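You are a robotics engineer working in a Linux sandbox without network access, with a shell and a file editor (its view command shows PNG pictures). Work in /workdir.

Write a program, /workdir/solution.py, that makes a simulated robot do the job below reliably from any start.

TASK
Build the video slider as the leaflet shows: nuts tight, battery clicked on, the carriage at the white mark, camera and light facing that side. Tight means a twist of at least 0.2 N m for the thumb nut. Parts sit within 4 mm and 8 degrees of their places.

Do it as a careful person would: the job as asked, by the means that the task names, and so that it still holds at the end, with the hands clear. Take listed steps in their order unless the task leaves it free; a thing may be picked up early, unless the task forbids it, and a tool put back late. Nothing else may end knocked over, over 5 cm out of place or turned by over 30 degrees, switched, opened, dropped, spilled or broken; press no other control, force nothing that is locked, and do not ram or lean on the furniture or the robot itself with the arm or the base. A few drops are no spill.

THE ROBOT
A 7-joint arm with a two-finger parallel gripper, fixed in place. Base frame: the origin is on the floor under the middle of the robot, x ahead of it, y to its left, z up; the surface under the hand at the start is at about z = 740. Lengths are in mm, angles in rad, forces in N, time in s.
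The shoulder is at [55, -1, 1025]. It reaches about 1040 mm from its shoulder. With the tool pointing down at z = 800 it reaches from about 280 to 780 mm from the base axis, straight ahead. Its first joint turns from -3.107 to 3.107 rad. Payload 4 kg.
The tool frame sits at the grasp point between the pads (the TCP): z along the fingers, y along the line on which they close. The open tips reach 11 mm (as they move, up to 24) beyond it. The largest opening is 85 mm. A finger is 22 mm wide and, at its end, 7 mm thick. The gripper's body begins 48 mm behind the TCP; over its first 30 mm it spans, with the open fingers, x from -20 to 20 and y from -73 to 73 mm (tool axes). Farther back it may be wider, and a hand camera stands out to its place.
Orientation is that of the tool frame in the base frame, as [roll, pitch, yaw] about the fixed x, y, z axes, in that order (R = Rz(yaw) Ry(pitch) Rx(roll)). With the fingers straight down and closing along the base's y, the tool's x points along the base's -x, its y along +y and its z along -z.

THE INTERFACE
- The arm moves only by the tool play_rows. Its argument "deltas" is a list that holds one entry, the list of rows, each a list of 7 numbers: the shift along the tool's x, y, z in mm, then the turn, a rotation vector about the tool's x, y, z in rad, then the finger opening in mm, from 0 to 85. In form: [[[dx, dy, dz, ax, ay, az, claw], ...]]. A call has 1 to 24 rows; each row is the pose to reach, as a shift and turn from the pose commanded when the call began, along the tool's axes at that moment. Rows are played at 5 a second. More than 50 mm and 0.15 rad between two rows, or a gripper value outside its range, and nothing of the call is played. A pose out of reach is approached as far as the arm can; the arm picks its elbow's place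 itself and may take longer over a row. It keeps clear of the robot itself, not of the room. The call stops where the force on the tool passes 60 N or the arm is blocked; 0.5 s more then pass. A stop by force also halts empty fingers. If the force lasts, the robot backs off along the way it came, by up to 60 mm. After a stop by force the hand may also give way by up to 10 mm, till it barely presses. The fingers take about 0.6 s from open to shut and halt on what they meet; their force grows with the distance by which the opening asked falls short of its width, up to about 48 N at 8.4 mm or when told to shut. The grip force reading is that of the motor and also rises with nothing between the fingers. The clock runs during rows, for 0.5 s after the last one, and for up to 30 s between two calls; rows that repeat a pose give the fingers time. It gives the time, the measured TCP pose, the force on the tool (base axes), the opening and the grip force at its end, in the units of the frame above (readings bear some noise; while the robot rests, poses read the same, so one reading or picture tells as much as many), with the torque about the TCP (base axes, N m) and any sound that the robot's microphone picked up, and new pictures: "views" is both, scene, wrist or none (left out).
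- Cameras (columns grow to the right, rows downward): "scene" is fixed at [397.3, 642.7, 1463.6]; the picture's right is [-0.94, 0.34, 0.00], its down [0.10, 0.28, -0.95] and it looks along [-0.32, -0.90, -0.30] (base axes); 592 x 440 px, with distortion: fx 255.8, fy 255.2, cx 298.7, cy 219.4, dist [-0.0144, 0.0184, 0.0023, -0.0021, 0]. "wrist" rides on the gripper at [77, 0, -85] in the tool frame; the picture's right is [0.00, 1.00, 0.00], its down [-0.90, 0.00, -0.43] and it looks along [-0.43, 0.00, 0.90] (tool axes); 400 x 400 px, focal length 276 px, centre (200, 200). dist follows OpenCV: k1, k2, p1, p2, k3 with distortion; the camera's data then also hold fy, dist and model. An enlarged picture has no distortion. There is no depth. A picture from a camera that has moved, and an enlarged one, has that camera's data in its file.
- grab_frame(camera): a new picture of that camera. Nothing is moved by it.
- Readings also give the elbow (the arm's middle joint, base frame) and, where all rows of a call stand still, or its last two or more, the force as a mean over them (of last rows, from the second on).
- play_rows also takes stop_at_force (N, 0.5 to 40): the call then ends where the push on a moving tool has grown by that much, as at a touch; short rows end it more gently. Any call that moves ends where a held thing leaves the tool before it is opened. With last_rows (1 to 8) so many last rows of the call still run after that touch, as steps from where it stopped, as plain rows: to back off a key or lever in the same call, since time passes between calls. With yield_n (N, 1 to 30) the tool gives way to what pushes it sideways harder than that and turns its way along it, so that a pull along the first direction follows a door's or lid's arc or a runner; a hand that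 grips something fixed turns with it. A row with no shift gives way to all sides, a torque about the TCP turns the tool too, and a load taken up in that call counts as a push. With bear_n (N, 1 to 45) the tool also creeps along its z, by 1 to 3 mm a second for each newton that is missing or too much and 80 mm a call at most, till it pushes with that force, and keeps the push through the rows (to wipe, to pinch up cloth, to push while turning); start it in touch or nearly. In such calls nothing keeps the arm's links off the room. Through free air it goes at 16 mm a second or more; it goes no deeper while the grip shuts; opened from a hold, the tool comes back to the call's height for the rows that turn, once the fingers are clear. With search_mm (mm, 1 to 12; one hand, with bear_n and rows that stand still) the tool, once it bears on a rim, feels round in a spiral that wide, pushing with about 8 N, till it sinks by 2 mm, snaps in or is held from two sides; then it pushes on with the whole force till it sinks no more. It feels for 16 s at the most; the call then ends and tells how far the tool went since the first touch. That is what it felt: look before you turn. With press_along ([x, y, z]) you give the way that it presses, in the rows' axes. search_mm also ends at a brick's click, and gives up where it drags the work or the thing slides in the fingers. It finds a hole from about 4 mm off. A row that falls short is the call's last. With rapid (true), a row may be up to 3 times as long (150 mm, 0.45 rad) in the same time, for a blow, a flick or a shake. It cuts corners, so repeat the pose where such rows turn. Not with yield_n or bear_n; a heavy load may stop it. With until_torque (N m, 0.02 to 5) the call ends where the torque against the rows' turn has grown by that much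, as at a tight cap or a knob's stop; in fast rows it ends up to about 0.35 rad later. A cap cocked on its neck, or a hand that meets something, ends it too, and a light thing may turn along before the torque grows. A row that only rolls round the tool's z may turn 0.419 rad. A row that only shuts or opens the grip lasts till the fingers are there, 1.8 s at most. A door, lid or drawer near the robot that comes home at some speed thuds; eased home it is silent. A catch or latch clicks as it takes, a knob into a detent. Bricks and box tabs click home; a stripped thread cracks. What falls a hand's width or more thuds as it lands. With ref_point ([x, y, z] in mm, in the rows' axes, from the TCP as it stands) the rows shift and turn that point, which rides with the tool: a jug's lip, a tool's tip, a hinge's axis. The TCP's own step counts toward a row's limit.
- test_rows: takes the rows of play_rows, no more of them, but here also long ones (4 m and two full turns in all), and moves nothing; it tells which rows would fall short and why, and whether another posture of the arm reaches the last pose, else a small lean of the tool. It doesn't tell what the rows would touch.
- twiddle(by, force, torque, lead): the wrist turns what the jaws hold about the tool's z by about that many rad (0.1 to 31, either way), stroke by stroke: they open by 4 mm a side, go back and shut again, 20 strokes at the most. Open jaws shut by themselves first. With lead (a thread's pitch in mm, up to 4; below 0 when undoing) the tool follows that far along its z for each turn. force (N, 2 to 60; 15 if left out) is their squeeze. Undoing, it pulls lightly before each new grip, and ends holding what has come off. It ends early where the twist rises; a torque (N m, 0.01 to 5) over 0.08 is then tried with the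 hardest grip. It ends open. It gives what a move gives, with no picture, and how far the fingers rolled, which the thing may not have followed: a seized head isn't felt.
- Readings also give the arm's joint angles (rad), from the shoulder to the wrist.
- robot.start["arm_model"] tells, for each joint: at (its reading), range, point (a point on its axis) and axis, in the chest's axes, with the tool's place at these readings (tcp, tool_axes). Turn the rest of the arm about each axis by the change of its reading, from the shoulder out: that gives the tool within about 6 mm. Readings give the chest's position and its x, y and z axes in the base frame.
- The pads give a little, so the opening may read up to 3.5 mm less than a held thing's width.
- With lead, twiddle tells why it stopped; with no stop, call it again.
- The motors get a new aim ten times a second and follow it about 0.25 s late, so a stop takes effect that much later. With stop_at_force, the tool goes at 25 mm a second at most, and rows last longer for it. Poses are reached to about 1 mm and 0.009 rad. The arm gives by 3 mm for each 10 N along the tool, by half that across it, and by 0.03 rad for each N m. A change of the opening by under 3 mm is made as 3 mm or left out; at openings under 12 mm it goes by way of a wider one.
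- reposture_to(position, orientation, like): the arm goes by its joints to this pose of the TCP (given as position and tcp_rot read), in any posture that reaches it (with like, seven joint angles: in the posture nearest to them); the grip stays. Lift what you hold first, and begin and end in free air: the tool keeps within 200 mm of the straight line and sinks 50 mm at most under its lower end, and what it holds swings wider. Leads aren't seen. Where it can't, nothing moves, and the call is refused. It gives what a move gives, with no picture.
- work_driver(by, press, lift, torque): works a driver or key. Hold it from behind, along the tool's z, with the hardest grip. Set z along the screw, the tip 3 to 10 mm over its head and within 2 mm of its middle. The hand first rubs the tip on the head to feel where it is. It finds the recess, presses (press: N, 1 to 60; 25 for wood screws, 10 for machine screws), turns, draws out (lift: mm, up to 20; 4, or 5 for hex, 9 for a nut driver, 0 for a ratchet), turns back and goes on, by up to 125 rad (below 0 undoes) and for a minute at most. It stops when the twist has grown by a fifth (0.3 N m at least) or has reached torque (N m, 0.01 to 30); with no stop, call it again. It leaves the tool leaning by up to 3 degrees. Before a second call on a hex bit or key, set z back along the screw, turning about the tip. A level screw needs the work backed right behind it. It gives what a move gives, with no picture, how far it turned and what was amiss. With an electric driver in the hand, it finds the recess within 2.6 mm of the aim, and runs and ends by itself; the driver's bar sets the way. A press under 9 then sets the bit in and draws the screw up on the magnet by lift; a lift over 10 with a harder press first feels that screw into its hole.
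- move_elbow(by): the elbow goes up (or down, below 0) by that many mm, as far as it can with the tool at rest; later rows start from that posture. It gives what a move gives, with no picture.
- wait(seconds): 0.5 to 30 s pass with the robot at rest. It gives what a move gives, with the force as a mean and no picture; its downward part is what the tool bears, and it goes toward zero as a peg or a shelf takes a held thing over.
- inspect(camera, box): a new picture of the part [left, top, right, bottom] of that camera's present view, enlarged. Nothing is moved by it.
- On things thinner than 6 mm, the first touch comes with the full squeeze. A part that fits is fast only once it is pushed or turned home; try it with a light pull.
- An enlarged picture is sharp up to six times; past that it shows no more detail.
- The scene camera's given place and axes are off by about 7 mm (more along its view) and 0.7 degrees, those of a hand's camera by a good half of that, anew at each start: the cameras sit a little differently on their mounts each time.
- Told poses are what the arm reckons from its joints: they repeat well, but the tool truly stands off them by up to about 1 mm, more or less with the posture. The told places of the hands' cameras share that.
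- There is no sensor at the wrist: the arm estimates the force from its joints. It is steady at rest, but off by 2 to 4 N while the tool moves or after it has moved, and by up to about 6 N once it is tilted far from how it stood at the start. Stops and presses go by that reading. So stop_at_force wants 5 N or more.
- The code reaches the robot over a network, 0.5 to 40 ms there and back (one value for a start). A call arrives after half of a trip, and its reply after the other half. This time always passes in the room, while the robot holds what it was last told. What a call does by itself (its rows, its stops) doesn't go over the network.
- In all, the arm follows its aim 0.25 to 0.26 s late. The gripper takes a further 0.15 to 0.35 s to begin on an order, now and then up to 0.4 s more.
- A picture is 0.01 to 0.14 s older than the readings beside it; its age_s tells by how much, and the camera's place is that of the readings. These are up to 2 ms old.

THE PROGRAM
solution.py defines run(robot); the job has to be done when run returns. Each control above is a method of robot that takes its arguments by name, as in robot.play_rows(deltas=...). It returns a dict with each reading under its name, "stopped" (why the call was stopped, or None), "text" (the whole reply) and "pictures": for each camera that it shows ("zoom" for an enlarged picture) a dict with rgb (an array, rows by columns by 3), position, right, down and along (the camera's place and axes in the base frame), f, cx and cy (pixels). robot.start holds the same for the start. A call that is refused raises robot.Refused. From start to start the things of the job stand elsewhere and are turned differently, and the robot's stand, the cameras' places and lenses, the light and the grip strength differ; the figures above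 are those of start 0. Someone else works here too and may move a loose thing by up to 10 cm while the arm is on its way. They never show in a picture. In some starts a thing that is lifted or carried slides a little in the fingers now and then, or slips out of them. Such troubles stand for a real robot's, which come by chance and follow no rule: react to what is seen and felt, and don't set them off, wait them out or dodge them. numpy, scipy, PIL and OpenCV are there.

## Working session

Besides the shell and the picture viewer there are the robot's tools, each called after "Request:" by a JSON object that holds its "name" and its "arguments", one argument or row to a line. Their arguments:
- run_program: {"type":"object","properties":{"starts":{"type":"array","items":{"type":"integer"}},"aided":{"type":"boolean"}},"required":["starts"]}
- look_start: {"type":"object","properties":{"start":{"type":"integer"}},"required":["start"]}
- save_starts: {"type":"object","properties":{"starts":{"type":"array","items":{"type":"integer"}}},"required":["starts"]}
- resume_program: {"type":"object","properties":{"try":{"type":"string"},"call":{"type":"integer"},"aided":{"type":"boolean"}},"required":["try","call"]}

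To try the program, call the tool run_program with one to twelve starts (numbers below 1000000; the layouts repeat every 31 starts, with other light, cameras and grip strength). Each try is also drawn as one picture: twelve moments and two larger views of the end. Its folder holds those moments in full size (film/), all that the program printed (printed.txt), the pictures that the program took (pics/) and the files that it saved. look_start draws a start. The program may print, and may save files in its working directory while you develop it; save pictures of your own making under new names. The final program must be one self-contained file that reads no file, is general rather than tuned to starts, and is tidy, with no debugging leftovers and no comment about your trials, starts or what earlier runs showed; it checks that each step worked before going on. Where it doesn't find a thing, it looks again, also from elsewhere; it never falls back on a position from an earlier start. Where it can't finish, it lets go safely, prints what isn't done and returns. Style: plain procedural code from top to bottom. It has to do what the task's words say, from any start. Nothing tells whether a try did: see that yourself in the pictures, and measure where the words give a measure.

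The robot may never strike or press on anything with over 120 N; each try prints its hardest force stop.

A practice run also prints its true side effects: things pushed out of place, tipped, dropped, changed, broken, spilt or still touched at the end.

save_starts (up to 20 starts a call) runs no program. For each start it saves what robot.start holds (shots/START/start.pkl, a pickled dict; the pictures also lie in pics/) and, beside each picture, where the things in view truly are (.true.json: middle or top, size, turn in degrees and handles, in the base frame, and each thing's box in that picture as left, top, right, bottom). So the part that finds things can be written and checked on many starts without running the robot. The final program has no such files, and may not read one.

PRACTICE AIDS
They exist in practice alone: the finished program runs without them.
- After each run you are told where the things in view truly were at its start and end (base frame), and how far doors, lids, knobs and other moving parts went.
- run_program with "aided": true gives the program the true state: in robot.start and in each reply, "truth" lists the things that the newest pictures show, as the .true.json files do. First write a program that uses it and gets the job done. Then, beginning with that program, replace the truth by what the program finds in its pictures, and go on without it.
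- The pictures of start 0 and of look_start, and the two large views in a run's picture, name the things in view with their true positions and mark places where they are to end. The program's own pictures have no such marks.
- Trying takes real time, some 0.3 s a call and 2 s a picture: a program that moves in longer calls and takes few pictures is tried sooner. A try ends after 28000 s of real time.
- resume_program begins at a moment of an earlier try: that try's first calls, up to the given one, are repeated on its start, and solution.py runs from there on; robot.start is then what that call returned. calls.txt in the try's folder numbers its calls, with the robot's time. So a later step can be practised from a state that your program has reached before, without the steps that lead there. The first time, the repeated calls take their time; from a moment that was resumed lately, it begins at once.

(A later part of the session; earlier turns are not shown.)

View /workdir/tmp/a.png

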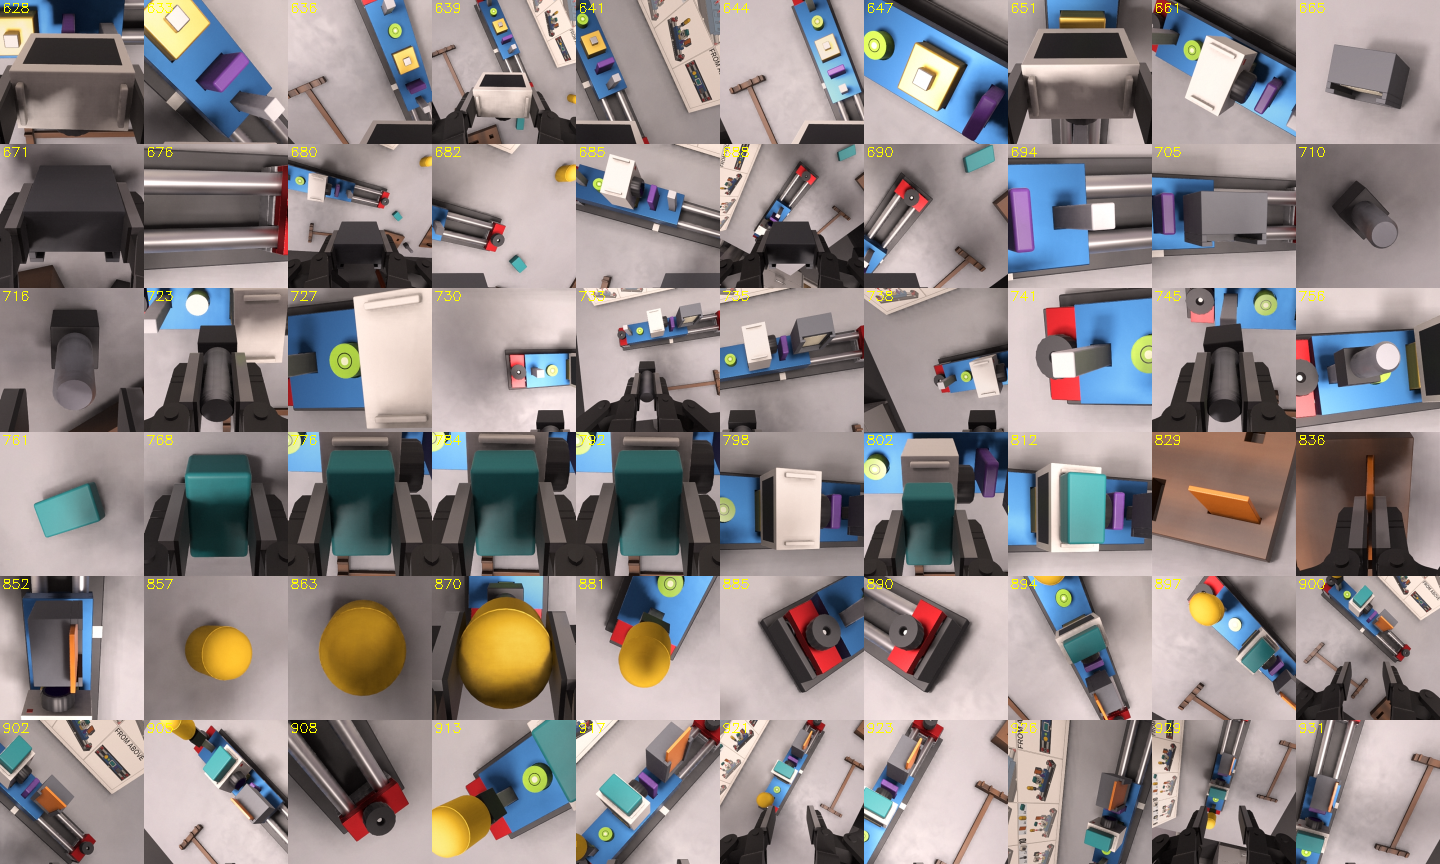

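```bash
cd /workdir && cat src/60_handle.py
```

```text
# ---------------------------------------------------------------- choosing a grip

STEEPEST = 1.2
LEAST_BITE = 0.7
SKEWS = [lean * X + twist * Z for lean in (0, 0.12, -0.12, 0.25, -0.25) for twist in (0, 0.25, -0.25)]


def ways_to_hold(body, grips):
    """Poses of the tool in a part's frame in which the pads meet two of its faces, as (cost, grip, bite, pose)."""
    for g in grips:
        upright = X if g.across[2] else Z
        faces = body.cloud - g.middle
        faces = faces[abs(abs(faces @ g.across) - g.width / 2) < 0.8]
        for angle in np.arange(48) * TURN / 48:
            z = np.cos(angle) * upright + np.sin(angle) * np.cross(g.across, upright)
            nearest = (faces @ z)[abs(faces @ np.cross(g.across, z)) < 10.3].min(initial=np.inf)
            for rank, depth in enumerate(g.depths):
                for y in (g.across, -g.across) if depth - nearest > LEAST_BITE else ():
                    T = pose(g.middle + z * (depth - tip_of(g.width)))
                    T[:3, :3] = np.column_stack([np.cross(y, z), y, z])
                    yield g.cost + 0.3 * rank, g, depth - nearest, T


def crowding(T, width, opening, others):
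    """How tight it is for the hand to open and shut at that pose; endless where it would touch."""
    cost = 0.0
    for shape in (hand(width), hand(opening)):
        for body, least, wanted in ((shape.pads, 1.0, 3.5), (shape.rest, 2.0, 9.0)):
            gap = lowest(body, T) - BENCH
            gap = gap if gap < least else min(gap, gap_to(body, T, others))
            if gap < least:
                return np.inf
            cost += 0.6 * (max(wanted - gap, 0) / (wanted - least)) ** 2
    return cost


def clutter(places, pictures):
    """For places on the bench, how far the pictures agree that something unknown lies there."""
    votes, views, others = np.zeros(len(places)), np.full(len(places), 0.3), blockers_of(state.held)
    for picture in pictures:
        seen, pixels = unblocked(picture, places, others), project(picture, places)
        tinted = sample(colour_masks(picture), pixels) >> COLOURS.index('grey') & 1 == 0
        votes += seen & (tinted | (sample(edge_mask(picture), pixels) > 0))
        views += seen
    return votes / views


def plan_grip(part, targets=None, lift=20, steepest=STEEPEST, pictures=(), skews=SKEWS[:1], source=None, grips=None):
    """The best way to take a part from where it lies, and on to one of the targets if there are any; else None.

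    A skew is a turn of the tool off the part's faces, which the shutting fingers take out of it.
    """
    others, skews = blockers_of(part), [s for s in skews if abs(s[2]) * part.body.radius < 15]
    sources, goals = (part.T if source is None else source) @ np.array(part.alike), np.array(targets)

    def ends(poses, hold, limit, lift):
        tools = poses @ hold
        tilts = np.arccos(np.clip(-tools[:, 2, 2], -1, 1))
        usable = (tilts < limit) & (abs(tools[:, 2, 1]) < 0.8)
        if not usable.any():
            return []
        costs = strain(np.array([tools, pose(lift * Z) @ tools])).max(axis=0) + 1.5 * tilts ** 2 + 6 * tools[:, 2, 1] ** 2
        return [(cost, U) for cost, U in zip(costs[usable], poses[usable]) if cost < np.inf]

    def taking(way, U, opening):
        T, width, cloud = U @ way.approach, way.grip.width, part.body.cloud
        cost = crowding(T, width, opening, others)
        if (cost == np.inf or distance(hand(width).rest.solids, apply(inv(way.hold), cloud)).min() < -0.5
                or distance(hand(opening).pads.solids, apply(inv(way.approach), cloud)).min() < 1.5):
            return np.inf
        tips = apply(T, hand(opening).pads.cloud) * (1, 1, 0) + Z * BENCH
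        misses = sum(abs(M[:3, 1] @ T[:3, 1]) > 0.9 and M[:3, 2] @ T[:3, 2] > 0.95 for M in part.misses)
        return cost + 2 * clutter(tips, pictures).mean() + misses ** 2

    def tightness(way):
        width = way.grip.width
        takes = [(c + extra, (U, width + spare)) for c, U in way.takes for spare, extra in ((15, 0), (8, 0.4), (5, 2))]
        cost, best = cheapest(takes, lambda entry: taking(way, *entry))
        way.source, way.opening = best or (None, None)
        if cost == np.inf or not targets:
            return cost - way.ease
        more, way.target = cheapest(way.puts, lambda U: crowding(U @ way.hold, width, width + 7, others))
        return cost + more - way.ease

    options = []
    for cost, g, bite, hold in ways_to_hold(part.body, grips or part.kind.grips):
        puts = ends(goals, hold, steepest, lift) if targets else [(0.0, None)]
        for skew in (s for s in skews if puts and bite - norm(s) * min(g.width / 2, 12) > LEAST_BITE):
            approach = hold @ pose(tip_of(g.width) * Z, skew) @ pose(-tip_of(g.width) * Z)
            takes = ends(sources, approach, STEEPEST, 25)
            if takes:
                ease = min(takes, key=first)[0] + min(puts, key=first)[0]
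                way = SimpleNamespace(grip=g, hold=hold, approach=approach, takes=takes, puts=puts, ease=ease)
                options.append((cost + ease + 3 * norm(skew), way))
    way = cheapest(options, tightness)[1]
    log_plan(part, way, pictures)
    return way


# ---------------------------------------------------------------- taking a part

# How a part may lie off its known pose in the fingers: (doubt, slide, reach, play), with z pointing down.
# Once it is lifted it may have slid between the pads, rolled between them or, less likely, moved any way.
FRESH_GRIP = [(0.0, 0, 1.0, (0.8, 0.6, 0.15, 0.004, 0.008, 0.004)),
              (0.05, 0, 2.5, (1.5, 0.6, 0.15, 0.004, 0.008, 0.004)),
              (0.3, 0, 6.0, (4.0, 0.6, 2.0, 0.006, 0.15, 0.006))]
LIFTED = [(0.0, 0, 1.0, (0.1, 0.15, 0.5, 0.002, 0.005, 0.002)),
          *((0.1 + slide ** 2 / 2000, slide, 1.5, (0.2, 0.15, 1.5, 0.002, 0.01, 0.002)) for slide in range(-4, 15, 2)),
          (0.15, 0, 3.0, (0.3, 0.15, 0.5, 0.002, 0.005, 0.2)),
          *((0.22, slide, 2.5, (2.0, 0.15, 2.0, 0.004, 0.1, 0.004)) for slide in (0, 4, 8)),
          (0.25, 0, 6.0, (4.0, 0.15, 4.0, 0.004, 0.15, 0.05))]


def refit(part):
    """Checks from close by that a part is still there, and notes its pose."""
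    pictures, others = [past_load(photograph(apply(part.T, part.body.cloud), 8))], blockers_of(part)
    T = fit_around(part.body, part.T, pictures, (1, 1, 0.2, 0.002, 0.002, 0.5 / part.body.radius), others, 1.5)
    found = support(part.body, T, pictures, others)
    log_fit('refit', part, found.edges, T, pictures, others, found.shown, (inv(part.T) @ T)[:3, 3])
    if found.shown > 0.1 and (found.edges < 0.35 or found.colours < 0.25):
        raise Trouble(f'the {part.name} is no longer where it was')
    if part.body.radius < LONG:
        shift(part, T)


def squared(hold, g):
    """A part's pose in the tool frame, once the pads have centred it and lie flat on it."""
    middle, across = apply(hold, g.middle), hold[:3, :3] @ g.across
    return pose(middle * (1, 0, 1), swing(across, Y * np.sign(across[1]))) @ pose(-middle) @ hold


def gripping():
    return state.opening > max(state.held.grip.width - 4, 0.6)


def check_grip():
    if not gripping():
        raise Trouble(f'the {state.held.name} has slipped out')


def ungrasp(way):
    set_claw(way.opening)
    glide(within_reach(moved(state.aim, way.back)))


def grasp(part, way):
    """Comes down on a part in the plane of the pads, and shuts the fingers on it."""
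    def give_up(reason):
        part.misses.append(state.aim)
        ungrasp(way)
        raise Trouble(f'the fingers {reason} the {part.name}')

    shift(part, way.source)
    T, width = part.T @ way.approach, way.grip.width
    up = Z - T[2, 1] * T[:3, 1]
    way.back = up / up[2] * (apply(part.T, part.body.cloud)[:, 2].max() + 9 - lowest(hand(way.opening).pads, T))
    set_claw(way.opening)
    travel(within_reach(moved(T, way.back)))
    refit(part)
    if glide(part.T @ way.approach, stop_at_force=9)['stopped']:
        give_up('met something at')
    trim()
    set_claw(width - part.kind.squeeze)
    log('grip', part.name, 'opening', state.opening, 'width', width)
    if not max(width - 4.5, 0.6) < state.opening < width + 2.5 + 15 * norm(turn_of(inv(way.hold) @ way.approach)):
        give_up('missed')


def take(part, way):
    """Grips a part and lifts it clear of whatever it stands in."""
    grasp(part, way)
    state.held, state.hold, part.grip = part, squared(inv(state.tool) @ part.T, way.grip), way.grip
    look_at_hold(FRESH_GRIP)
    part.depth = next((h for h in range(0, 60, 4) if gap_to(part.body, moved(part.T, h * Z), blockers_of(part)) > 2), 15)
    glide(within_reach(moved(state.aim, max(part.depth + 6, 24) * Z)), 40, 0)
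    check_grip()


def measure_hold(picture, cases=LIFTED):
    """Notes how the part sits in the fingers."""
    part, others = state.held, blockers_of(state.held)
    if part.body.radius > LONG:
        return
    down = unit(-picture.tool[2, :3] * (1, 0, 1))
    best = (-1.0, None)
    for doubt, slide, reach, play in cases:
        if 1 - doubt > best[0]:
            hold = pose(slide * down) @ state.hold
            about = picture.tool @ pose(apply(hold, part.grip.middle), swing(Z, down))
            T = fit(part.body, picture.tool @ hold, [picture], play, others, np.geomspace(reach, 0.4, 7), about)
            best = max(best, (support(part.body, T, [picture], others).edges - doubt, T), key=first)
    log_hold(picture, best)
    state.hold = inv(picture.tool) @ best[1]


def look_at_hold(cases=LIFTED):
    measure_hold(photograph(apply(state.tool @ state.hold, state.held.body.cloud), 9), cases)


# ---------------------------------------------------------------- setting a part down

def over(target, height):
    """The pose of the tool that holds the part that high over its target."""
    return moved(target, height * Z) @ inv(state.hold)


def height_over(target):
    return (state.tool @ state.hold)[2, 3] - target[2, 3]


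def let_go():
    """Eases off the push, opens the fingers a little and draws them up."""
    part = state.held
    glide(moved(state.aim, max(state.tool[2, 3] - state.aim[2, 3] - 0.7, 0) * Z), 30)
    part.T, state.held = state.tool @ state.hold, None
    set_claw(max(part.grip.width + 7, 12))
    rise = apply(part.T, part.body.cloud)[:, 2].max() + 10 - lowest(hand(state.opening).pads, state.tool)
    glide(within_reach(moved(state.aim, rise * Z)), 50, 0)


def sight_seat(host, seat, entry):
    """Measures the held part and its host in the same picture. Gives the seat's pose, or None if it is gone."""
    part, mouth = state.held, (host.T @ seat)[:3, 3] + entry * Z
    about = apply(host.T, host.body.cloud)
    about = about[norm(about - mouth, axis=1) < 55]
    picture = photograph(np.vstack([about, apply(state.tool @ state.hold, part.body.cloud)]), 4)
    measure_hold(picture)
    others = blockers_of(host, part) + [(part.body, picture.tool @ state.hold)]
    T = fit_around(host.body, host.T, [picture], (1, 1, 0.1, 0.001, 0.001, 0.001), others, about=pose(mouth))
    found = support(host.body, T, [picture], others)
    log_fit('host', host, found.edges, T, [picture], others, found.shown, apply(T @ inv(host.T), mouth) - mouth)
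    if found.shown > 0.05 and found.edges > 0.5:
        return T @ seat
    return host.T @ seat if found.shown < 0.1 else None


def push_home(target):
    """Pushes a push fit on, step by step, until it is at its seat or the push is firm."""
    for _ in range(24):
        push = glide(moved(state.aim, -3 * Z), 20)['wrist_force'][2]
        log_miss('forced', target)
        if push > 40 or push > 18 and height_over(target) < 1 or height_over(target) < -3 or not gripping():
            return


def lower(target, entry, rings=((0.9, 5, 2),)):
    """Lowers the held part into its seat, and tells whether it went in.

    Where it lands on the rim, it is lifted and tried a little aside, on rings (radius, tries, stride).
    """
    aside = [radius * bearing(k * stride * TURN / count) for radius, count, stride in rings for k in range(count)]
    for offset in [0 * X] + aside:
        goal = moved(target, offset)
        glide(over(goal, entry + 2.5), 50, 2)
        trim()
        log_miss('above', goal)
        glide(over(goal, entry - 4.5), 12, stop_at_force=12)
        log_miss('landed', goal)
        before = entry
        while before > 2 and height_over(target) < before - 1.2 and gripping():
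            before = height_over(target)
            glide(over(goal, -3), 35, stop_at_force=14)
            log_miss('pushed', goal)
        if state.held.kind.stiff and height_over(target) < entry - 5:
            push_home(goal)
        check_grip()
        if height_over(target) < np.clip(entry / 3, min(2, 0.55 * entry), 9):
            return True
        glide(over(goal, max(entry, height_over(target)) + 2.5), 30, 0)
        look_at_hold()
    return False


def set_in(host, seat, turn, entry):
    """Takes the held part to its seat on the host. turn is the one of its like poses that it goes in with."""
    rings = ((0.9, 5, 2), (1.8, 11, 3))
    for attempt in range(3):
        if attempt:
            locate(host)
        travel(within_reach(over(host.T @ seat @ turn, entry + 20)))
        check_grip()
        target = sight_seat(host, seat, entry)
        if target is None and attempt:
            target = host.T @ seat
        if target is not None and lower(target @ turn, entry, rings[:attempt + 1]):
            return let_go()
    raise Trouble(f'the {state.held.name} does not go in')


def free_spots(count=6, cell=4.0):
    """The roomiest places on the bench among the things of the job, within easy reach."""
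    middle = state.shoulder * (1, 1, 0) + 480 * bearing(state.ahead) + BENCH * Z
    line = np.arange(-220, 220, cell)
    places = middle + np.array(np.meshgrid(line, line, [0.0])).reshape(3, -1).T
    free = np.zeros((len(line), len(line)), np.uint8)
    cv2.fillConvexPoly(free, np.round((state.work_area - places[0, :2]) / cell).astype(np.int32), 1)
    taken = clutter(places, look_around(middle)) > 0.45
    for body, T in blockers_of(state.held):
        outline = cv2.convexHull(np.round((apply(T, body.cloud) - places[0])[:, :2] / cell).astype(np.int32))
        cv2.fillConvexPoly(free, outline, 0)
    space = cell * cv2.distanceTransform(np.pad(free & ~taken.reshape(free.shape), 1), cv2.DIST_L2, 5)[1:-1, 1:-1]
    merit = np.minimum(space.ravel(), 80) - 0.1 * abs(norm((places - state.shoulder)[:, :2], axis=1) - 500)
    spots = []
    for _ in range(count):
        spots.append(places[merit.argmax()])
        log('spot', spots[-1], space.ravel()[merit.argmax()])
        merit[norm(places - spots[-1], axis=1) < 30] = -np.inf
    return spots


def set_down(target):
    travel(within_reach(over(target, 20)))
    check_grip()
    look_at_hold()
    glide(over(target, -1.5), 25, stop_at_force=14)
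    let_go()


def berths(part):
    """Sets of poses for a part on free spots of the bench, the most useful set first.

    Best is upright. Next is on its side across the arm's bearing, where the hand can lean farthest to stand it up.
    """
    def placed(stances, count):
        poses = [pose(spot * (1, 1, 0), (azimuth(spot) + a) * Z) @ pose(-apply(T, part.body.middle) * (1, 1, 0)) @ T
                 for spot in spots for T in stances for a in np.arange(count) * TURN / count]
        return [T for T in poses if gap_to(part.body, T, blockers_of(part)) > 4]

    spots, stances = free_spots(), [T for T in resting(part.kind) if abs(T[2, :3]).max() > 0.99]
    upright, square = placed(stances[:1], 12), placed(stances, 4)
    lying = [T for T in square if abs(T[:3, 2] @ bearing(azimuth(T[:3, 3]) + TURN / 4)) > 0.9]
    yield upright
    yield from ([T] for T in lying if plan_grip(part, upright, source=T))
    yield lying
    yield square


def stage(part, pictures):
    """Moves a part to a free spot of the bench, and tells whether that was possible."""
    for skews in (SKEWS[:1], SKEWS):
        for wanted in berths(part) if plan_grip(part, skews=skews) else ():
            way = plan_grip(part, wanted, pictures=pictures, skews=skews) if wanted else None
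            if way:
                take(part, way)
                set_down(way.target)
                return True
    return False


def loose_near(body, T, apart):
    """The loose parts that are within a hand's breadth of a body, the nearest first."""
    loose = [t for t in state.things if t.kind.grips and t.host is None and t.T is not None and t is not apart]
    gaps = [(distance(body.solids, apply(inv(T) @ t.T, t.body.middle)), t) for t in loose if t.body.radius < LONG]
    return [t for gap, t in sorted(gaps, key=first) if gap < 130]


def make_way(part, target):
    """Moves those loose parts aside that the hand could not get at once the part is at its target."""
    for other in loose_near(part.body, target, part):
        lying = part.T
        part.T = moved(target, 4 * unit((other.T - target)[:3, 3] * (1, 1, 0)) + 4 * Z)
        hemmed_in = not plan_grip(other)
        part.T = lying
        if hemmed_in and other.kind.play is FLAT:
            stage(other, locate(other))


def clear_away(other, part):
    """Takes a loose part out of the way of another; the big carriage is only shifted. Tells whether it could."""
    pictures = locate(other)
    if other.name != 'carriage':
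        return stage(other, pictures)

    def leeway(shifted):
        T = moved(other.T, shifted)
        return min(gap_to(other.body, T, [(part.body, part.T)]), 5 * gap_to(other.body, T, blockers_of(other, part)))

    best = max(patch(84, 7), key=lambda shifted: leeway(shifted) - 0.08 * norm(shifted))
    way = plan_grip(other, [moved(other.T, best)], pictures=pictures) if norm(best) > 6 else None
    if way:
        take(other, way)
        set_down(way.target)
    return bool(way)


def touching(place, yaws):
    """Poses of the tool, as (cost, pose), with its shut finger tips on a place."""
    lean = np.cross(bearing(azimuth(place)), Z)
    poses = [(tilt, tool_pose(place, tilt * lean, yaw - azimuth(place)) @ pose(-tip_of(0) * Z))
             for tilt in np.arange(0, 0.85, 0.1) for yaw in yaws]
    return [(strain(moved(T, 15 * Z)) + 8 * tilt, T) for tilt, T in poses]


def plan_nudge(part):
    """The best stroke that draws a part to where it can be gripped, or at least away from what it lies against.

    Gives the stroke and the pose of the tool at its start, or None.
    """
    def stages(stroke):
        return np.outer(np.linspace(0, 1, int(norm(stroke) / 10) + 1), stroke)

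    def hand_cost(T, stroke):
        cost = abs(T[:3, 1] @ unit(stroke)) + strain(moved(T, stroke + 15 * Z))
        for shifted in stages(stroke)[::-2]:
            cost += crowding(moved(T, shifted), 0, 0, others) if cost < np.inf else 0
        return cost

    def drawbacks(way):
        gaps = [gap_to(part.body, moved(part.T, shifted), others) for shifted in stages(way.stroke)]
        if min(gaps) < min(gaps[0] - 1, 3):
            return np.inf
        helps = all(plan_grip(part, source=moved(part.T, share * way.stroke)) for share in (0.8, 1))
        if not helps and (gaps[0] > 10 or gaps[-1] < gaps[0] + 2):
            return np.inf
        yaws = np.arctan2(way.stroke[1], way.stroke[0]) + np.arange(4) * TURN / 4
        cost, way.start = cheapest(touching(top, yaws), lambda T: hand_cost(T, way.stroke))
        return np.inf if cost == np.inf else 0 if helps else 40

    others, middle, points = blockers_of(part), apply(part.T, part.body.middle), apply(part.T, part.body.cloud)
    top, options = max(points, key=lambda p: p[2] - norm((p - middle)[:2])), []
    for stroke in (length * bearing(a) for length in (21, 41, 61, 81, 111) for a in spaced(0, TURN, 0.26)):
        outside = -min(cv2.pointPolygonTest(state.work_area, (middle + stroke)[:2].tolist(), True), 0)
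        if outside < 10 or norm(stroke) < 30:
            cost = norm(stroke) + outside - 0.5 * gap_to(part.body, moved(part.T, stroke), others)
            options.append((cost, SimpleNamespace(stroke=stroke)))
    return cheapest(options, drawbacks)[1]


def nudge(part):
    """Draws a part over the bench, with the shut finger tips on its top. Tells whether it could."""
    way = plan_nudge(part)
    log('nudge', part.name, way and way.stroke)
    if not way:
        return False
    set_claw(0)
    travel(moved(way.start, 15 * Z))
    for goal in (moved(way.start, -3 * Z), moved(way.start, way.stroke - 3 * Z)):
        glide(goal, 20, 2, stop_at_force=20)
    part.T = moved(part.T, 0.9 * (state.tool - way.start)[:3, 3] * (1, 1, 0))
    glide(within_reach(moved(state.aim, 20 * Z)), 30)
    return True


def hinders(other, part):
    """Whether the part could be gripped if that other one were gone."""
    lying, other.T = other.T, None
    way = plan_grip(part)
    other.T = lying
    return bool(way)


def fetch(part, targets, lift):
    """Takes a part so that it can go to one of the targets, and gives that target.

    A part that lies too far off or on its side is first stood on a free spot, and so is one that is in its way.
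    """
    for attempt in range(6):
        pictures = locate(part)
        for other in state.things if part.fell and not attempt else ():
            loose = other is not part and other.T is not None and not other.host and other.name != 'leaflet'
            if loose and gap_to(part.body, part.T, [(other.body, other.T)]) < 10:
                examine(other, other.T)
        way = plan_grip(part, targets, lift, 0.6, pictures, SKEWS if part.name == 'rod' else SKEWS[:1])
        if way:
            take(part, way)
            return way.target
        neighbours = [t for t in loose_near(part.body, part.T, part) if t.kind.play is FLAT]
        culprits = [] if plan_grip(part) else (t for t in neighbours if hinders(t, part))
        if not (any(clear_away(t, part) for t in culprits) or stage(part, pictures) or nudge(part)
                or any(clear_away(t, part) for t in neighbours)):
            break
    raise Trouble(f'the {part.name} cannot be gripped')
```

```bash
cd /workdir && cat src/50_look.py
```

```text
# ---------------------------------------------------------------- looking

def viewfinder(tool):
    picture = frame(tool, state.lens)
    picture.load = apply(tool @ state.hold, state.held.body.cloud) if state.held else None
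    return picture


def enlarged(left, top, side):
    box = [int(left), int(top), int(left) + int(side), int(top) + int(side)]
    return develop(state.robot.inspect(camera='wrist', box=box)['pictures']['zoom'])


def photograph(points=None, margin=0.0):
    """A picture of the hand camera; with points, enlarged until they and the margin just fill it."""
    if points is None:
        return develop(state.robot.grab_frame(camera='wrist')['pictures']['wrist'])
    view = frame(state.tool, state.lens)
    pixels = project(view, np.vstack([points + margin * s * axis for axis in (X, Y, Z) for s in SIDES]))
    low, high = np.clip([pixels.min(axis=0), pixels.max(axis=0)], 0, view.size)
    side = int(np.clip((high - low).max() + 8, view.size / 5, view.size))
    return enlarged(*np.clip((low + high - side) / 2, 0, view.size - side), side)


def past_load(picture):
    """The same picture, with what the hand holds blanked out."""
    return SimpleNamespace(**{**vars(picture), 'load': viewfinder(picture.tool).load, 'cache': {}})


def aimed(target, side, span, twist):
    """The pose of the tool that shows the target clear of the fingers, from that side and distance."""
    T = tool_pose(target, swing(-Z, -side), twist) @ pose(turn=0.2 * Y)
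    T[:3, 3] = target + side * span - T[:3, :3] @ state.mount[:3, 3]
    return T


def viewpoint(points, side, span, apart=()):
    """A free pose of the tool that shows the points, as nearly as may be from that side and distance."""
    target, others = points.mean(axis=0), blockers_of(state.held, *apart)
    points = points[::len(points) // 40 + 1]
    twist, inward = attitude(state.aim, state.roll)[6], -bearing(azimuth(target))
    options = []
    for lean in (0, 0.25, 0.5, 0.8, 1.2, -0.25):
        for stretch in (1, 1.35, 0.8):
            for other in (twist, *np.linspace(-2.4, 2.4, 13)):
                T = aimed(target, unit(side + lean * inward), span * stretch, other)
                options.append((strain(T) + abs(lean) + 1.5 * abs(stretch - 1) + 0.1 * abs(other - twist), T))

    def drawbacks(T):
        seen = unblocked(viewfinder(T), points, others).mean()
        return 3 * (1 - seen) if room(T) > 25 and min(lowest(*item) for item in carried(T)) > BENCH + 80 else np.inf

    T = cheapest(options, drawbacks)[1]
    if T is None:
        raise Trouble('there is no place to look from')
    return T


def other_side():
    """By how much the views are swung round, so that each new try at a step sees things differently."""
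    return 0.9 * np.sin(2.2 * state.attempt)


def close_views(part, T, margin=25.0, turn=0.0):
    """Pictures of a part at that pose from two sides; of a long one, at each of its ends."""
    points, pictures = part.body.cloud, []
    if part.body.radius > LONG:
        regions = [(points[points[:, 0] * s > part.body.high[0] - 40], 0.55, yaw_of(T)) for s in SIDES]
    else:
        regions = [(points, 0.4, azimuth(T[:3, 3]) + TURN / 4 + other_side())]
    for region, slant, angle in sorted(regions, key=lambda entry: norm(apply(T, entry[0][0]) - state.tool[:3, 3])):
        region, across = apply(T, region), bearing(angle + turn)
        span = 175 + 1.3 * norm(region - region.mean(axis=0), axis=1).max()
        nearer = np.sign((state.tool[:3, 3] - region.mean(axis=0)) @ across + 1e-6)
        for s in (nearer, -nearer):
            travel(viewpoint(region, unit(Z + slant * s * across), span, [part]), strict=False)
            pictures.append(past_load(photograph(region, margin)))
    return pictures


def wide_views():
    """The whole view, and its two halves beyond the fingers enlarged."""
    size = len(state.lens['rgb'])
    return [past_load(p) for p in (photograph(), enlarged(0, 0, 0.6 * size), enlarged(0.4 * size, 0, 0.6 * size))]


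def look_around(place):
    """Pictures of the bench about a place, from three sides."""
    points, pictures = place * (1, 1, 0) + Z * BENCH + patch(120, 60), []
    for angle in azimuth(place) + other_side() + np.array([1.2, np.pi, -1.2]):
        travel(viewpoint(points, unit(Z + 0.3 * bearing(angle)), 380, state.things), strict=False)
        pictures += wide_views()
    return pictures


def sweep(twist):
    """Pictures of all the bench that the arm can reach."""
    pictures = []
    start = np.sign(wrap(azimuth(state.tool[:3, 3]) - state.ahead) + 1e-6)
    for k, angle in enumerate(state.ahead + start * np.linspace(1.05, -1.05, 15)):
        radius, lean = ((740, 0.27), (470, 0.0))[k % 2]
        place = state.shoulder * (1, 1, 0) + radius * bearing(angle) + Z * BENCH
        travel(aimed(place, unit(Z - lean * bearing(angle)), 420, twist), strict=False)
        pictures += wide_views()
    return pictures


def whole_bench(step):
    """The places round the job that the arm can reach."""
    places = patch(580, step) + state.centre * (1, 1, 0)
    out = (places - state.shoulder) * (1, 1, 0)
    return places[(norm(out, axis=1) < 980) & (out @ bearing(state.ahead) > 120)]


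def near(place, radius):
    return lambda step: place * (1, 1, 0) + patch(radius, step)


def ledges(part, level):
    """The places near a part where the top of some other thing could bear it at about that level."""
    def places(step):
        shifts = near(apply(part.T, part.body.middle), 120)(step)
        points = np.vstack([apply(T, body.cloud) for body, T in blockers_of(part, *named('leaflet'))])
        to_top, to_wall = (KDTree(points[points[:, 2] > level + h, :2]).query(shifts[:, :2])[0] for h in (-4, 10))
        return shifts[(to_top < 18) & (to_wall > 5)]

    return places


# ---------------------------------------------------------------- finding

def thing(name, T=None):
    """A thing in the room. Once it is built in, it has a host and a seat in the host's frame."""
    kind = KINDS[name]
    return SimpleNamespace(name=name, kind=kind, body=kind.body, alike=kind.alike, T=T, host=None, seat=None,
                           fell=False, misses=[])


def shift(part, T):
    """Notes a new pose of a part, and takes along what is built onto it."""
    for other in state.things:
        if other.host is part:
            shift(other, T @ inv(part.T) @ other.T)
    part.T = T


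def named(name):
    return [t for t in state.things if t.name == name]


def in_stand(T):
    foot = np.array([*T[:2, 3], BENCH + 10])
    return any(distance(t.body.solids, apply(inv(t.T), foot)) < 0 for t in named('stand') if t.T is not None)


def recognise(part, guess, pictures, others):
    """The pose about the guess that close pictures bear out best, as (quality, pose).

    A part that may have tumbled is tried on all its sides, and at last at every slant. An odd pose needs more proof.
    """
    def best():
        T, doubt = max(results, key=lambda entry: (1 - entry[1]) * evidence(body, entry[0], pictures, others))
        return quality(body, T, pictures, others) - doubt, T

    kind, body, results = part.kind, part.body, []
    free = kind.grips and body.radius < LONG and not part.host
    starts = [guess] if play_of(kind, guess) is LOOSE else []
    if free and (starts or part.fell):
        level = lowest(body, guess)
        starts += [moved(T, (apply(guess, body.middle) - apply(T, body.middle)) * (1, 1, 0))
                   for T in resting(kind, level if level > BENCH + 4 else BENCH)]
    if guess[2, 2] > 0.95 and guess[2, 3] < BENCH + 30:
        stances = kind.stances[:1] if in_stand(guess) else kind.stances
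        starts += [pose((*guess[:2, 3], S[2, 3]), yaw_of(guess) * Z) for S in stances]
    for start in starts:
        play = play_of(kind, start)
        found, T = settle(kind, start, pictures, others, play, 14, turned(kind, start, 3.5) if free else ())
        results.append((fit_around(body, T, pictures, play, others) if 0.15 < found < 0.8 else T, 0.06 * (play is LOOSE)))
    found, T = best()
    if part.fell and not part.host and 0.2 < found < 0.72:
        results.append((any_way_up(kind, apply(T, body.middle), pictures[-4:], others), 0.08))
    log_sides([(evidence(body, T, pictures, others), quality(body, T, pictures, others), T) for T, _ in results])
    return best()


def is_twin(part, T):
    """Whether another part of the same sort is known to be at that pose."""
    others = [t for t in named(part.name) if t is not part and t.T is not None]
    return any(norm(apply(T - t.T, part.body.middle)) < 8 for t in others)


def examine(part, guess):
    """Looks closely whether the part is about there. If so, notes its pose and gives the pictures."""
    others, guess = blockers_of(part, state.held), righted(part.kind, guess)
    pictures = close_views(part, guess)
    found, T = recognise(part, guess, pictures, others)
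    if 0.4 < found < 0.68:
        pictures += close_views(part, T, turn=1.2)
        found, T = recognise(part, T, pictures, others)
    log_fit('examine', part, found, T, pictures, others, len(pictures))
    elsewhere = part.T is None or norm(apply(T - part.T, part.body.middle)) > 20
    doubtful = is_twin(part, T) or found < (0.7 if part.fell else 0.8) and overlaps(part.kind, T, others)
    if elsewhere and doubtful or found < SURE + 0.08 * elsewhere:
        return []
    if part.name == 'base' and part.T is not None:
        T = max((T @ S for S in spins(2)), key=lambda U: U[:3, 0] @ part.T[:3, 0])
    if part.alike is not part.kind.alike:
        T = max((T @ S for S in part.kind.alike), key=lambda U: U[:3, 2] @ part.T[:3, 2])
    shift(part, laid(part.body, T) if play_of(part.kind, T) is LOOSE else T)
    return pictures


def guesses(part):
    """Where a part may be: where it was, near there on the bench or on top of something, then anywhere."""
    def spotted(*searches):
        others = blockers_of(part, state.held)
        found = [entry for stances, places in searches for entry in spot(kind, stances, places, pictures, others)]
        found.sort(key=first, reverse=True)
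        log('spotted', part.name, [(round(q, 2), T[:3, 3].round(), T[2, :3].round(1)) for q, T in found[:4]])
        for _ in range(3):
            if found and found[0][0] > 0.3:
                best = found[0][1]
                found = [(q, T) for q, T in found if norm(apply(T - best, kind.body.middle)) > 25]
                yield best

    kind = part.kind
    tumbled = [T for T in resting(kind) if kind.grips and T[2, 2] < 0.9]
    if part.T is not None:
        yield part.T
        place = apply(part.T, kind.body.middle)
        pictures = look_around(place)
        if part.host:
            yield from spotted(([moved(part.T, -place * (1, 1, 0))], near(place, 120)))
            return
        yield from spotted((kind.stances + tumbled, near(place, 170)))
        if kind.grips:
            yield from spotted(*[(resting(kind, level), ledges(part, level)) for level in BENCH + np.arange(12, 140, 8)])
    for twist in (TURN / 4, -TURN / 4):
        pictures = sweep(twist)
        yield from spotted((kind.stances, whole_bench))
        yield from spotted((tumbled, whole_bench))


def locate(part):
    for guess in guesses(part):
        pictures = examine(part, guess)
        if pictures:
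            return pictures
    raise Trouble(f'the {part.name} cannot be found')


def fit_mount(body, T, sightings):
    """Notes the mount of the camera with which sightings (picture, pose) of one body agree best. Gives its pose."""
    stiffness = np.diag(1 / np.square([20, 20, 0.3, 0.002, 0.002, 0.3, 4, 4, 6, 0.01, 0.01, 0.01]))
    start, middle, off = pose((*T[:2, 3], BENCH), Z * yaw_of(T)), apply(T, body.middle), inv(NOMINAL_MOUNT) @ state.mount
    sightings = [(picture, inv(camera_of(picture)) @ U) for picture, U in sightings]
    T, change = start, np.array([*np.zeros(6), *off[:3, 3], *turn_of(off)])
    for _ in range(3):
        normal, pull = stiffness.copy(), -stiffness @ change
        for picture, sighting in sightings:
            camera = camera_of(picture)
            seen, across, gap, weight = edge_terms(body, camera @ sighting, picture, 0.7)
            points = apply(T @ inv(camera @ sighting), seen)
            slopes = np.hstack([across, np.cross(points - middle - change[:3], across), -across @ camera[:3, :3],
                                -np.cross(points - camera[:3, 3], across) @ camera[:3, :3]])
            normal += slopes.T @ (slopes * weight[:, None])
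            pull += slopes.T @ (weight * (gap + ((seen - points) * across).sum(axis=1)))
        change += np.linalg.solve(normal, pull)
        T = pose(middle + change[:3], change[3:6]) @ pose(-middle) @ start
        state.mount = NOMINAL_MOUNT @ pose(change[6:9], change[9:])
    return T


def calibrate(carriage, pictures):
    """Finds how the hand camera sits on its mount, from views of the carriage. Tells whether they bear it out."""
    def matches(poses):
        return np.array([support(body, T, [picture]).edges for picture, T in zip(pictures, poses)])

    kind, body = carriage.kind, carriage.body
    for heights, reach in (((0, 9, -9), 24), ((0,), 9), ((0,), 6)):
        poses = [max((settle(kind, moved(carriage.T, h * Z), [picture], (), ROUGH, reach) for h in heights), key=first)[1]
                 for picture in pictures]
        found = matches(poses)
        good = np.flatnonzero(found > np.median(found) - 0.1)
        carriage.T = fit_mount(body, carriage.T, [(pictures[k], poses[k]) for k in good])
        log('sightings', found)
    found = matches(as_seen(body, carriage.T, pictures, ()))
    log_mount(carriage, pictures, found)
    return (found > 0.7).sum() >= 4


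def views_round(part):
    """Pictures of a part from all sides, with the hand twisted and tilted differently in each."""
    middle, pictures = apply(part.T, part.body.middle), []
    way = 1 if state.roll > 0 else -1
    for twist, span, angle, slant in ((2.3, 300, 0, 0), (1.4, 280, 2.6, 0.4), (0.5, 380, 0.6, 0.3),
                                      (-0.4, 280, 2.8, 0.35), (-1.3, 300, -0.7, 0.35), (-2.2, 280, 3.8, 0.3)):
        poses = [aimed(middle, unit(Z + share * slant * bearing(azimuth(middle) + way * angle)), span, way * twist)
                 for share in (1, 0.5, 0)]
        travel(next((T for T in poses if strain(T) < 2), poses[-1]), strict=False)
        pictures.append(photograph(apply(part.T, part.body.cloud), 20))
    return pictures


def find_carriage():
    """Looks round for the blue carriage, which is easy to tell even before the camera is calibrated."""
    kind, first_look = KINDS['carriage'], azimuth(state.tool[:3, 3])
    for angle in first_look + np.array([0, 0.5, -0.5, 1, -1, 0.25, -0.25, 0.75, -0.75, 1.5, -1.5]):
        place = state.shoulder * (1, 1, 0) + 500 * bearing(angle) + Z * BENCH
        travel(aimed(place, Z, 440, np.clip(state.roll, -2.3, 2.3)), strict=False)
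        pictures = [photograph()]
        note_cast(pictures)
        turns = turned(kind, kind.stances[0], 7)
        for T in search(kind.body, turns, near(place, 280)(7), 7, pictures, 2):
            found, T = settle(kind, T, pictures, (), ROUGH, 16, turns)
            carriage = thing('carriage', pose((*T[:2, 3], BENCH), Z * yaw_of(T)))
            log_fit('first', carriage, found, T, pictures, ())
            whole = found > SURE and coverage(kind.body, T, pictures, ()) > 0.9
            if whole and calibrate(carriage, views_round(carriage)):
                return carriage
    raise Trouble('the carriage cannot be found')


def find_leaflets(pictures):
    """Leaflets lean along the back of the bench, one of them behind the base. The hand has to keep clear of them."""
    kind, leaflets = KINDS['leaflet'], []
    turns = [pose(Z * (BENCH + 2), Z * (state.ahead - TURN / 4 + a)) @ pose(turn=1.05 * X) for a in spaced(-1, 1, 0.05)]
    middles = [state.centre + 120 * bearing(state.ahead)]
    for middle in middles:
        rough = search(kind.body, turns, near(middle, 160)(9), 9, pictures, 6)
        found, T = max([(0, None)] + [settle(kind, T, pictures, blockers_of(), LEANING, 12) for T in rough], key=first)
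        log('leaflet', found, T if T is None else T[:3, 3].round())
        if found > (0.8 if leaflets else SURE):
            middles += [] if leaflets else [T[:3, 3] + 640 * s * T[:3, 0] for s in SIDES]
            leaflets.append(thing('leaflet', T))
    return leaflets


def find_rack(pictures):
    """The rack lies under one rod or both."""
    rough = [pose((*t.T[:2, 3], BENCH), yaw_of(t.T) * Z) @ pose(23.5 * s * Y)
             for t in named('rod') if t.T is not None for s in SIDES]
    found, T = max([(0, None)] + [settle(KINDS['rack'], T, pictures, blockers_of(), FLAT, 12) for T in rough], key=first)
    log('rack', found)
    return [thing('rack', T)] if found > 0.3 else []


def pick_out(part, pictures):
    """Notes where a part shows in pictures of the whole bench. In doubt it is looked at closely."""
    stands = [t for t in named('stand') if t.T is not None and part.name in ('post', 'filter')]
    for places in [near(t.T[:3, 3], 80) for t in stands] + [whole_bench]:
        found = spot(part.kind, part.kind.stances, places, pictures, blockers_of(), 8)
        log('survey', part.name, [(round(q, 2), T[:3, 3].round()) for q, T in found[:3]])
        if found and found[0][0] > 0.65 and part.body.radius < LONG:
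            part.T = found[0][1]
        if part.T is not None or any(examine(part, T) for q, T in found[:3] if q > 0.3):
            return


def face_mark(base, pictures):
    """Of the two ways round that the base may lie, notes the one that the white mark bears out."""
    def whiteness(T):
        mark = apply(T, MARK[None])
        return np.median([sample(p.smooth, project(p, mark)).min() for p in pictures if in_view(p, mark)[0]] or [0])

    base.T = max((base.T @ S for S in spins(2)), key=whiteness)
    log('mark', [whiteness(base.T @ S) for S in spins(2)])


def survey():
    """Finds all the things of the job."""
    state.things.clear()
    state.things.append(find_carriage())
    state.centre = state.things[0].T[:3, 3]
    state.ahead = azimuth(state.centre)
    pictures = sweep(np.copysign(TURN / 4, state.roll))
    note_cast(pictures)
    log('cast', state.cast)
    log_fit('overview', state.things[0], 0, state.things[0].T, pictures, ())
    for name, kind in list(KINDS.items())[1:]:
        for _ in range(kind.count):
            part = thing(name)
            pick_out(part, pictures)
            state.things.append(part)
            if name == 'base':
                if part.T is None:
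                    locate(part)
                face_mark(part, pictures)
                state.centre = part.T[:3, 3]
                state.things += find_leaflets(pictures)
    state.things += find_rack(pictures)
    feet = np.vstack([apply(T, body.cloud)[:, :2] for body, T in blockers_of()])
    state.work_area = cv2.convexHull(feet.astype(np.float32))[:, 0]
```

```bash
cd /workdir && python3 dev/raw.py 39:352 625 940 10 0.36 2 && grep -n "def shift" -A16 src/*.py && grep -n "def blockers_of" -A12 src/*.py && grep -n "^def fit(" -A110 src/40_vision.py
```

```text
src/50_look.py:141:def shift(part, T):
src/50_look.py-142-    """Notes a new pose of a part, and takes along what is built onto it."""
src/50_look.py-143-    for other in state.things:
src/50_look.py-144-        if other.host is part:
src/50_look.py-145-            shift(other, T @ inv(part.T) @ other.T)
src/50_look.py-146-    part.T = T
src/50_look.py-147-
src/50_look.py-148-
src/50_look.py-149-def named(name):
src/50_look.py-150-    return [t for t in state.things if t.name == name]
src/50_look.py-151-
src/50_look.py-152-
src/50_look.py-153-def in_stand(T):
src/50_look.py-154-    foot = np.array([*T[:2, 3], BENCH + 10])
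src/50_look.py-155-    return any(distance(t.body.solids, apply(inv(t.T), foot)) < 0 for t in named('stand') if t.T is not None)
src/50_look.py-156-
src/50_look.py-157-
src/45_spot.py:54:def blockers_of(*apart):
src/45_spot.py-55-    """The known things, but for those, as bodies with poses."""
src/45_spot.py-56-    return [(t.body, t.T) for t in state.things if t.T is not None and not any(t is other for other in apart)]
src/45_spot.py-57-
src/45_spot.py-58-
src/45_spot.py-59-def upper_half(body, T):
src/45_spot.py-60-    points = apply(T, body.cloud[::3])
src/45_spot.py-61-    return points[points[:, 2] >= np.median(points[:, 2])]
src/45_spot.py-62-
src/45_spot.py-63-
src/45_spot.py-64-def overlaps(kind, T, blockers):
src/45_spot.py-65-    """Whether the upper half of a part would be inside something else; if it stands as usual, also just over it."""
src/45_spot.py-66-    body, middle = kind.body, apply(T, kind.body.middle)
193:def fit(body, T, pictures, play, blockers=(), reaches=(3, 2, 1.5, 1, 0.7, 0.7), about=None):
194-    """The pose near T that fits the pictures best.
195-
196-    play tells how far the pose may be off: three shifts and three turns in the frame `about`,
197-    which by default has the base's axes and lies in the middle of the body.
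198-    """
199-    about = pose(apply(T, body.middle)) if about is None else about
200-    slack = SLACK if len(pictures) > 1 else 1e-3
201-    stiffness = np.diag(1 / np.square([*play, *[slack] * 3 * len(pictures)]))
202-    change, start = np.zeros(len(stiffness)), inv(about) @ T
203-    for reach in reaches:
204-        normal, pull = stiffness.copy(), -stiffness @ change
205-        for k, picture in enumerate(pictures):
206-            index = np.r_[:6, 6 + 3 * k:9 + 3 * k]
207-            seen = moved(T, about[:3, :3] @ change[index[6:]])
208-            points, across, gap, weight = edge_terms(body, seen, picture, reach, blockers)
209-            across = across @ about[:3, :3]
210-            slopes = np.hstack([across, np.cross(apply(inv(about), points) - change[:3], across), across])
211-            normal[np.ix_(index, index)] += slopes.T @ (slopes * weight[:, None])
212-            pull[index] += slopes.T @ (weight * gap)
213-        change += np.linalg.solve(normal, pull)
214-        T = about @ pose(change[:3], change[3:6]) @ start
215-    return T
216-
217-
218-def fit_around(body, T, pictures, play, blockers, spread=2.2, about=None):
219-    """Fits from T and from poses round it, so that a neighbour's edge or a highlight does not catch the model."""
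220-    starts = [T] + [moved(T, spread * bearing(a)) for a in spaced(0, TURN, TURN / 6)]
221-    if body.radius > LONG and play[5] > 0.01:
222-        starts += [T @ pose(side * spread * Y, end * spread / body.radius * Z) for side in SIDES for end in SIDES]
223-    fits = [fit(body, U, pictures, play, blockers, np.geomspace(spread, 0.5, 5), about) for U in starts]
224-    return max(fits, key=lambda U: support(body, U, pictures, blockers).edges - 0.015 * norm((U - T)[:3, 3]))
225-
226-
227-def as_seen(body, T, pictures, blockers):
228-    """The pose for each of several pictures, shifted within the slack where they are sharp enough to show it."""
229-    return [fit(body, T, [picture], (SLACK,) * 3 + (1e-4,) * 3, blockers, (1.3, 0.7))
230-            if len(pictures) > 1 and pixel_size(picture, T[:3, 3]) < 0.7 else T for picture in pictures]
231-
232-
233-def support(body, T, pictures, blockers=()):
234-    """The shares of a model's visible edges and colours that the pictures bear out, and how much of it shows.
235-
236-    Edges that run across most of the others count more.
237-    """
238-    edges, colours, shown = np.array([0, 1e-6]), np.array([0, 1e-6]), 0.0
239-    for picture, T in zip(pictures, as_seen(body, T, pictures, blockers)):
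240-        points, across, weight, share = visible_edges(body, T, picture, blockers)
241-        if not len(points):
242-            continue
243-        near = max(0.4, max(1.1, 0.003 * picture.f) * pixel_size(picture, points.mean(axis=0)))
244-        gap, clear = match_edges(picture, points, across, 2 * near)
245-        found = unit(sample(edge_field(picture, 1), project(picture, points + across * gap[:, None]))[:, :2] / 127)
246-        ways = doubled(picture, points, across)
247-        aligned = (found * ways).sum(axis=1) > 0.75
248-        weight = weight / (1.2 + ways @ (weight @ ways) / (weight.sum() + 1e-6))
249-        edges += weight @ (aligned * (abs(gap) < near) * np.minimum(1.5 * clear, 1)), weight.sum()
250-        shown += share
251-        eye = apply(inv(T), eye_of(picture))
252-        facing = (unit(eye - body.skin[:, :3]) * body.skin[:, 3:]).sum(axis=1)
253-        index = np.flatnonzero(facing > 0.2)[::len(facing) // 500 + 1]
254-        spots = apply(T, body.skin[index, :3])
255-        area = facing[index] * unblocked(picture, spots, blockers) * ~hidden(body.solids, body.skin[index, :3], eye)
256-        colours += area @ (sample(colour_masks(picture), project(picture, spots)) >> body.colours[index] & 1), area.sum()
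257-    return SimpleNamespace(edges=edges[0] / edges[1], matched=edges[0], colours=colours[0] / colours[1], shown=shown)
258-
259-
260-def quality(body, T, pictures, blockers=()):
261-    """One number from 0 to 1 for how surely the body is there."""
262-    found = support(body, T, pictures, blockers)
263-    return found.edges * min(1, found.colours / 0.6) * min(1, found.shown / 0.15)
264-
265-
266-# ---------------------------------------------------------------- searching for a model
267-
268-def template(body, eye):
269-    """A few evenly spread edge points of a body, as seen from about the direction of the eye."""
270-    key = tuple(np.round(unit(eye - body.middle) * 8).astype(int))
271-    if key not in body.templates:
272-        points, across, weight = contour(body, body.middle + unit(np.array(key, float)) * 400)
273-        chosen = np.searchsorted(np.cumsum(weight), spaced(0, 1, 1 / 64) * weight.sum()) if len(points) else []
274-        body.templates[key] = points[chosen], across[chosen]
275-    return body.templates[key]
276-
277-
278-def scan(body, poses, shifts, pictures, blur):
279-    """Tries each pose at each shift. Gives the best score at each shift and the number of its pose.
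280-
281-    A match counts less where it holds for the edges of one direction only.
282-    """
283-    total = np.zeros((len(poses), len(shifts)), np.float32)
284-    count = np.full_like(total, 16)
285-    for picture in pictures:
286-        camera, centre = camera_of(picture), shifts.mean(axis=0)
287-        field = edge_field(picture, blur / pixel_size(picture, poses[0][:3, 3] + centre))
288-        lens = np.array([[picture.f, 0, picture.centre[0]], [0, picture.f, picture.centre[1]], [0, 0, 1]])
289-        lens = lens @ camera[:3, :3].T
290-        spread = (lens @ (shifts - centre).T).astype(np.float32)
291-        for k, T in enumerate(poses):
292-            points, across = template(body, (camera[:3, 3] - centre - T[:3, 3]) @ T[:3, :3])
293-            if not len(points):
294-                continue
295-            points = apply(T, points) + centre
296-            ways, weights = doubled(picture, points, across @ T[:3, :3].T), np.zeros((len(points), 3, 4), np.float32)
297-            weights[:, :2, 0], weights[:, 2, 1] = ways, 1
298-            weights[:, :2, 2:] = ways[:, :, None] * (ways - ways.mean(axis=0))[:, None]
299-            u, v, depth = spread[:, :, None] + (lens @ (points - camera[:3, 3]).T).astype(np.float32)[:, None]
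300-            depth = np.maximum(depth, 20)
301-            seen = cv2.remap(field, u / depth, v / depth, cv2.INTER_NEAREST).astype(np.float32)
302-            sums = seen.reshape(len(shifts), -1) @ weights.reshape(-1, 4) / 127
303-            total[k] += sums[:, 0] - 0.6 * np.hypot(sums[:, 2], sums[:, 3])
```

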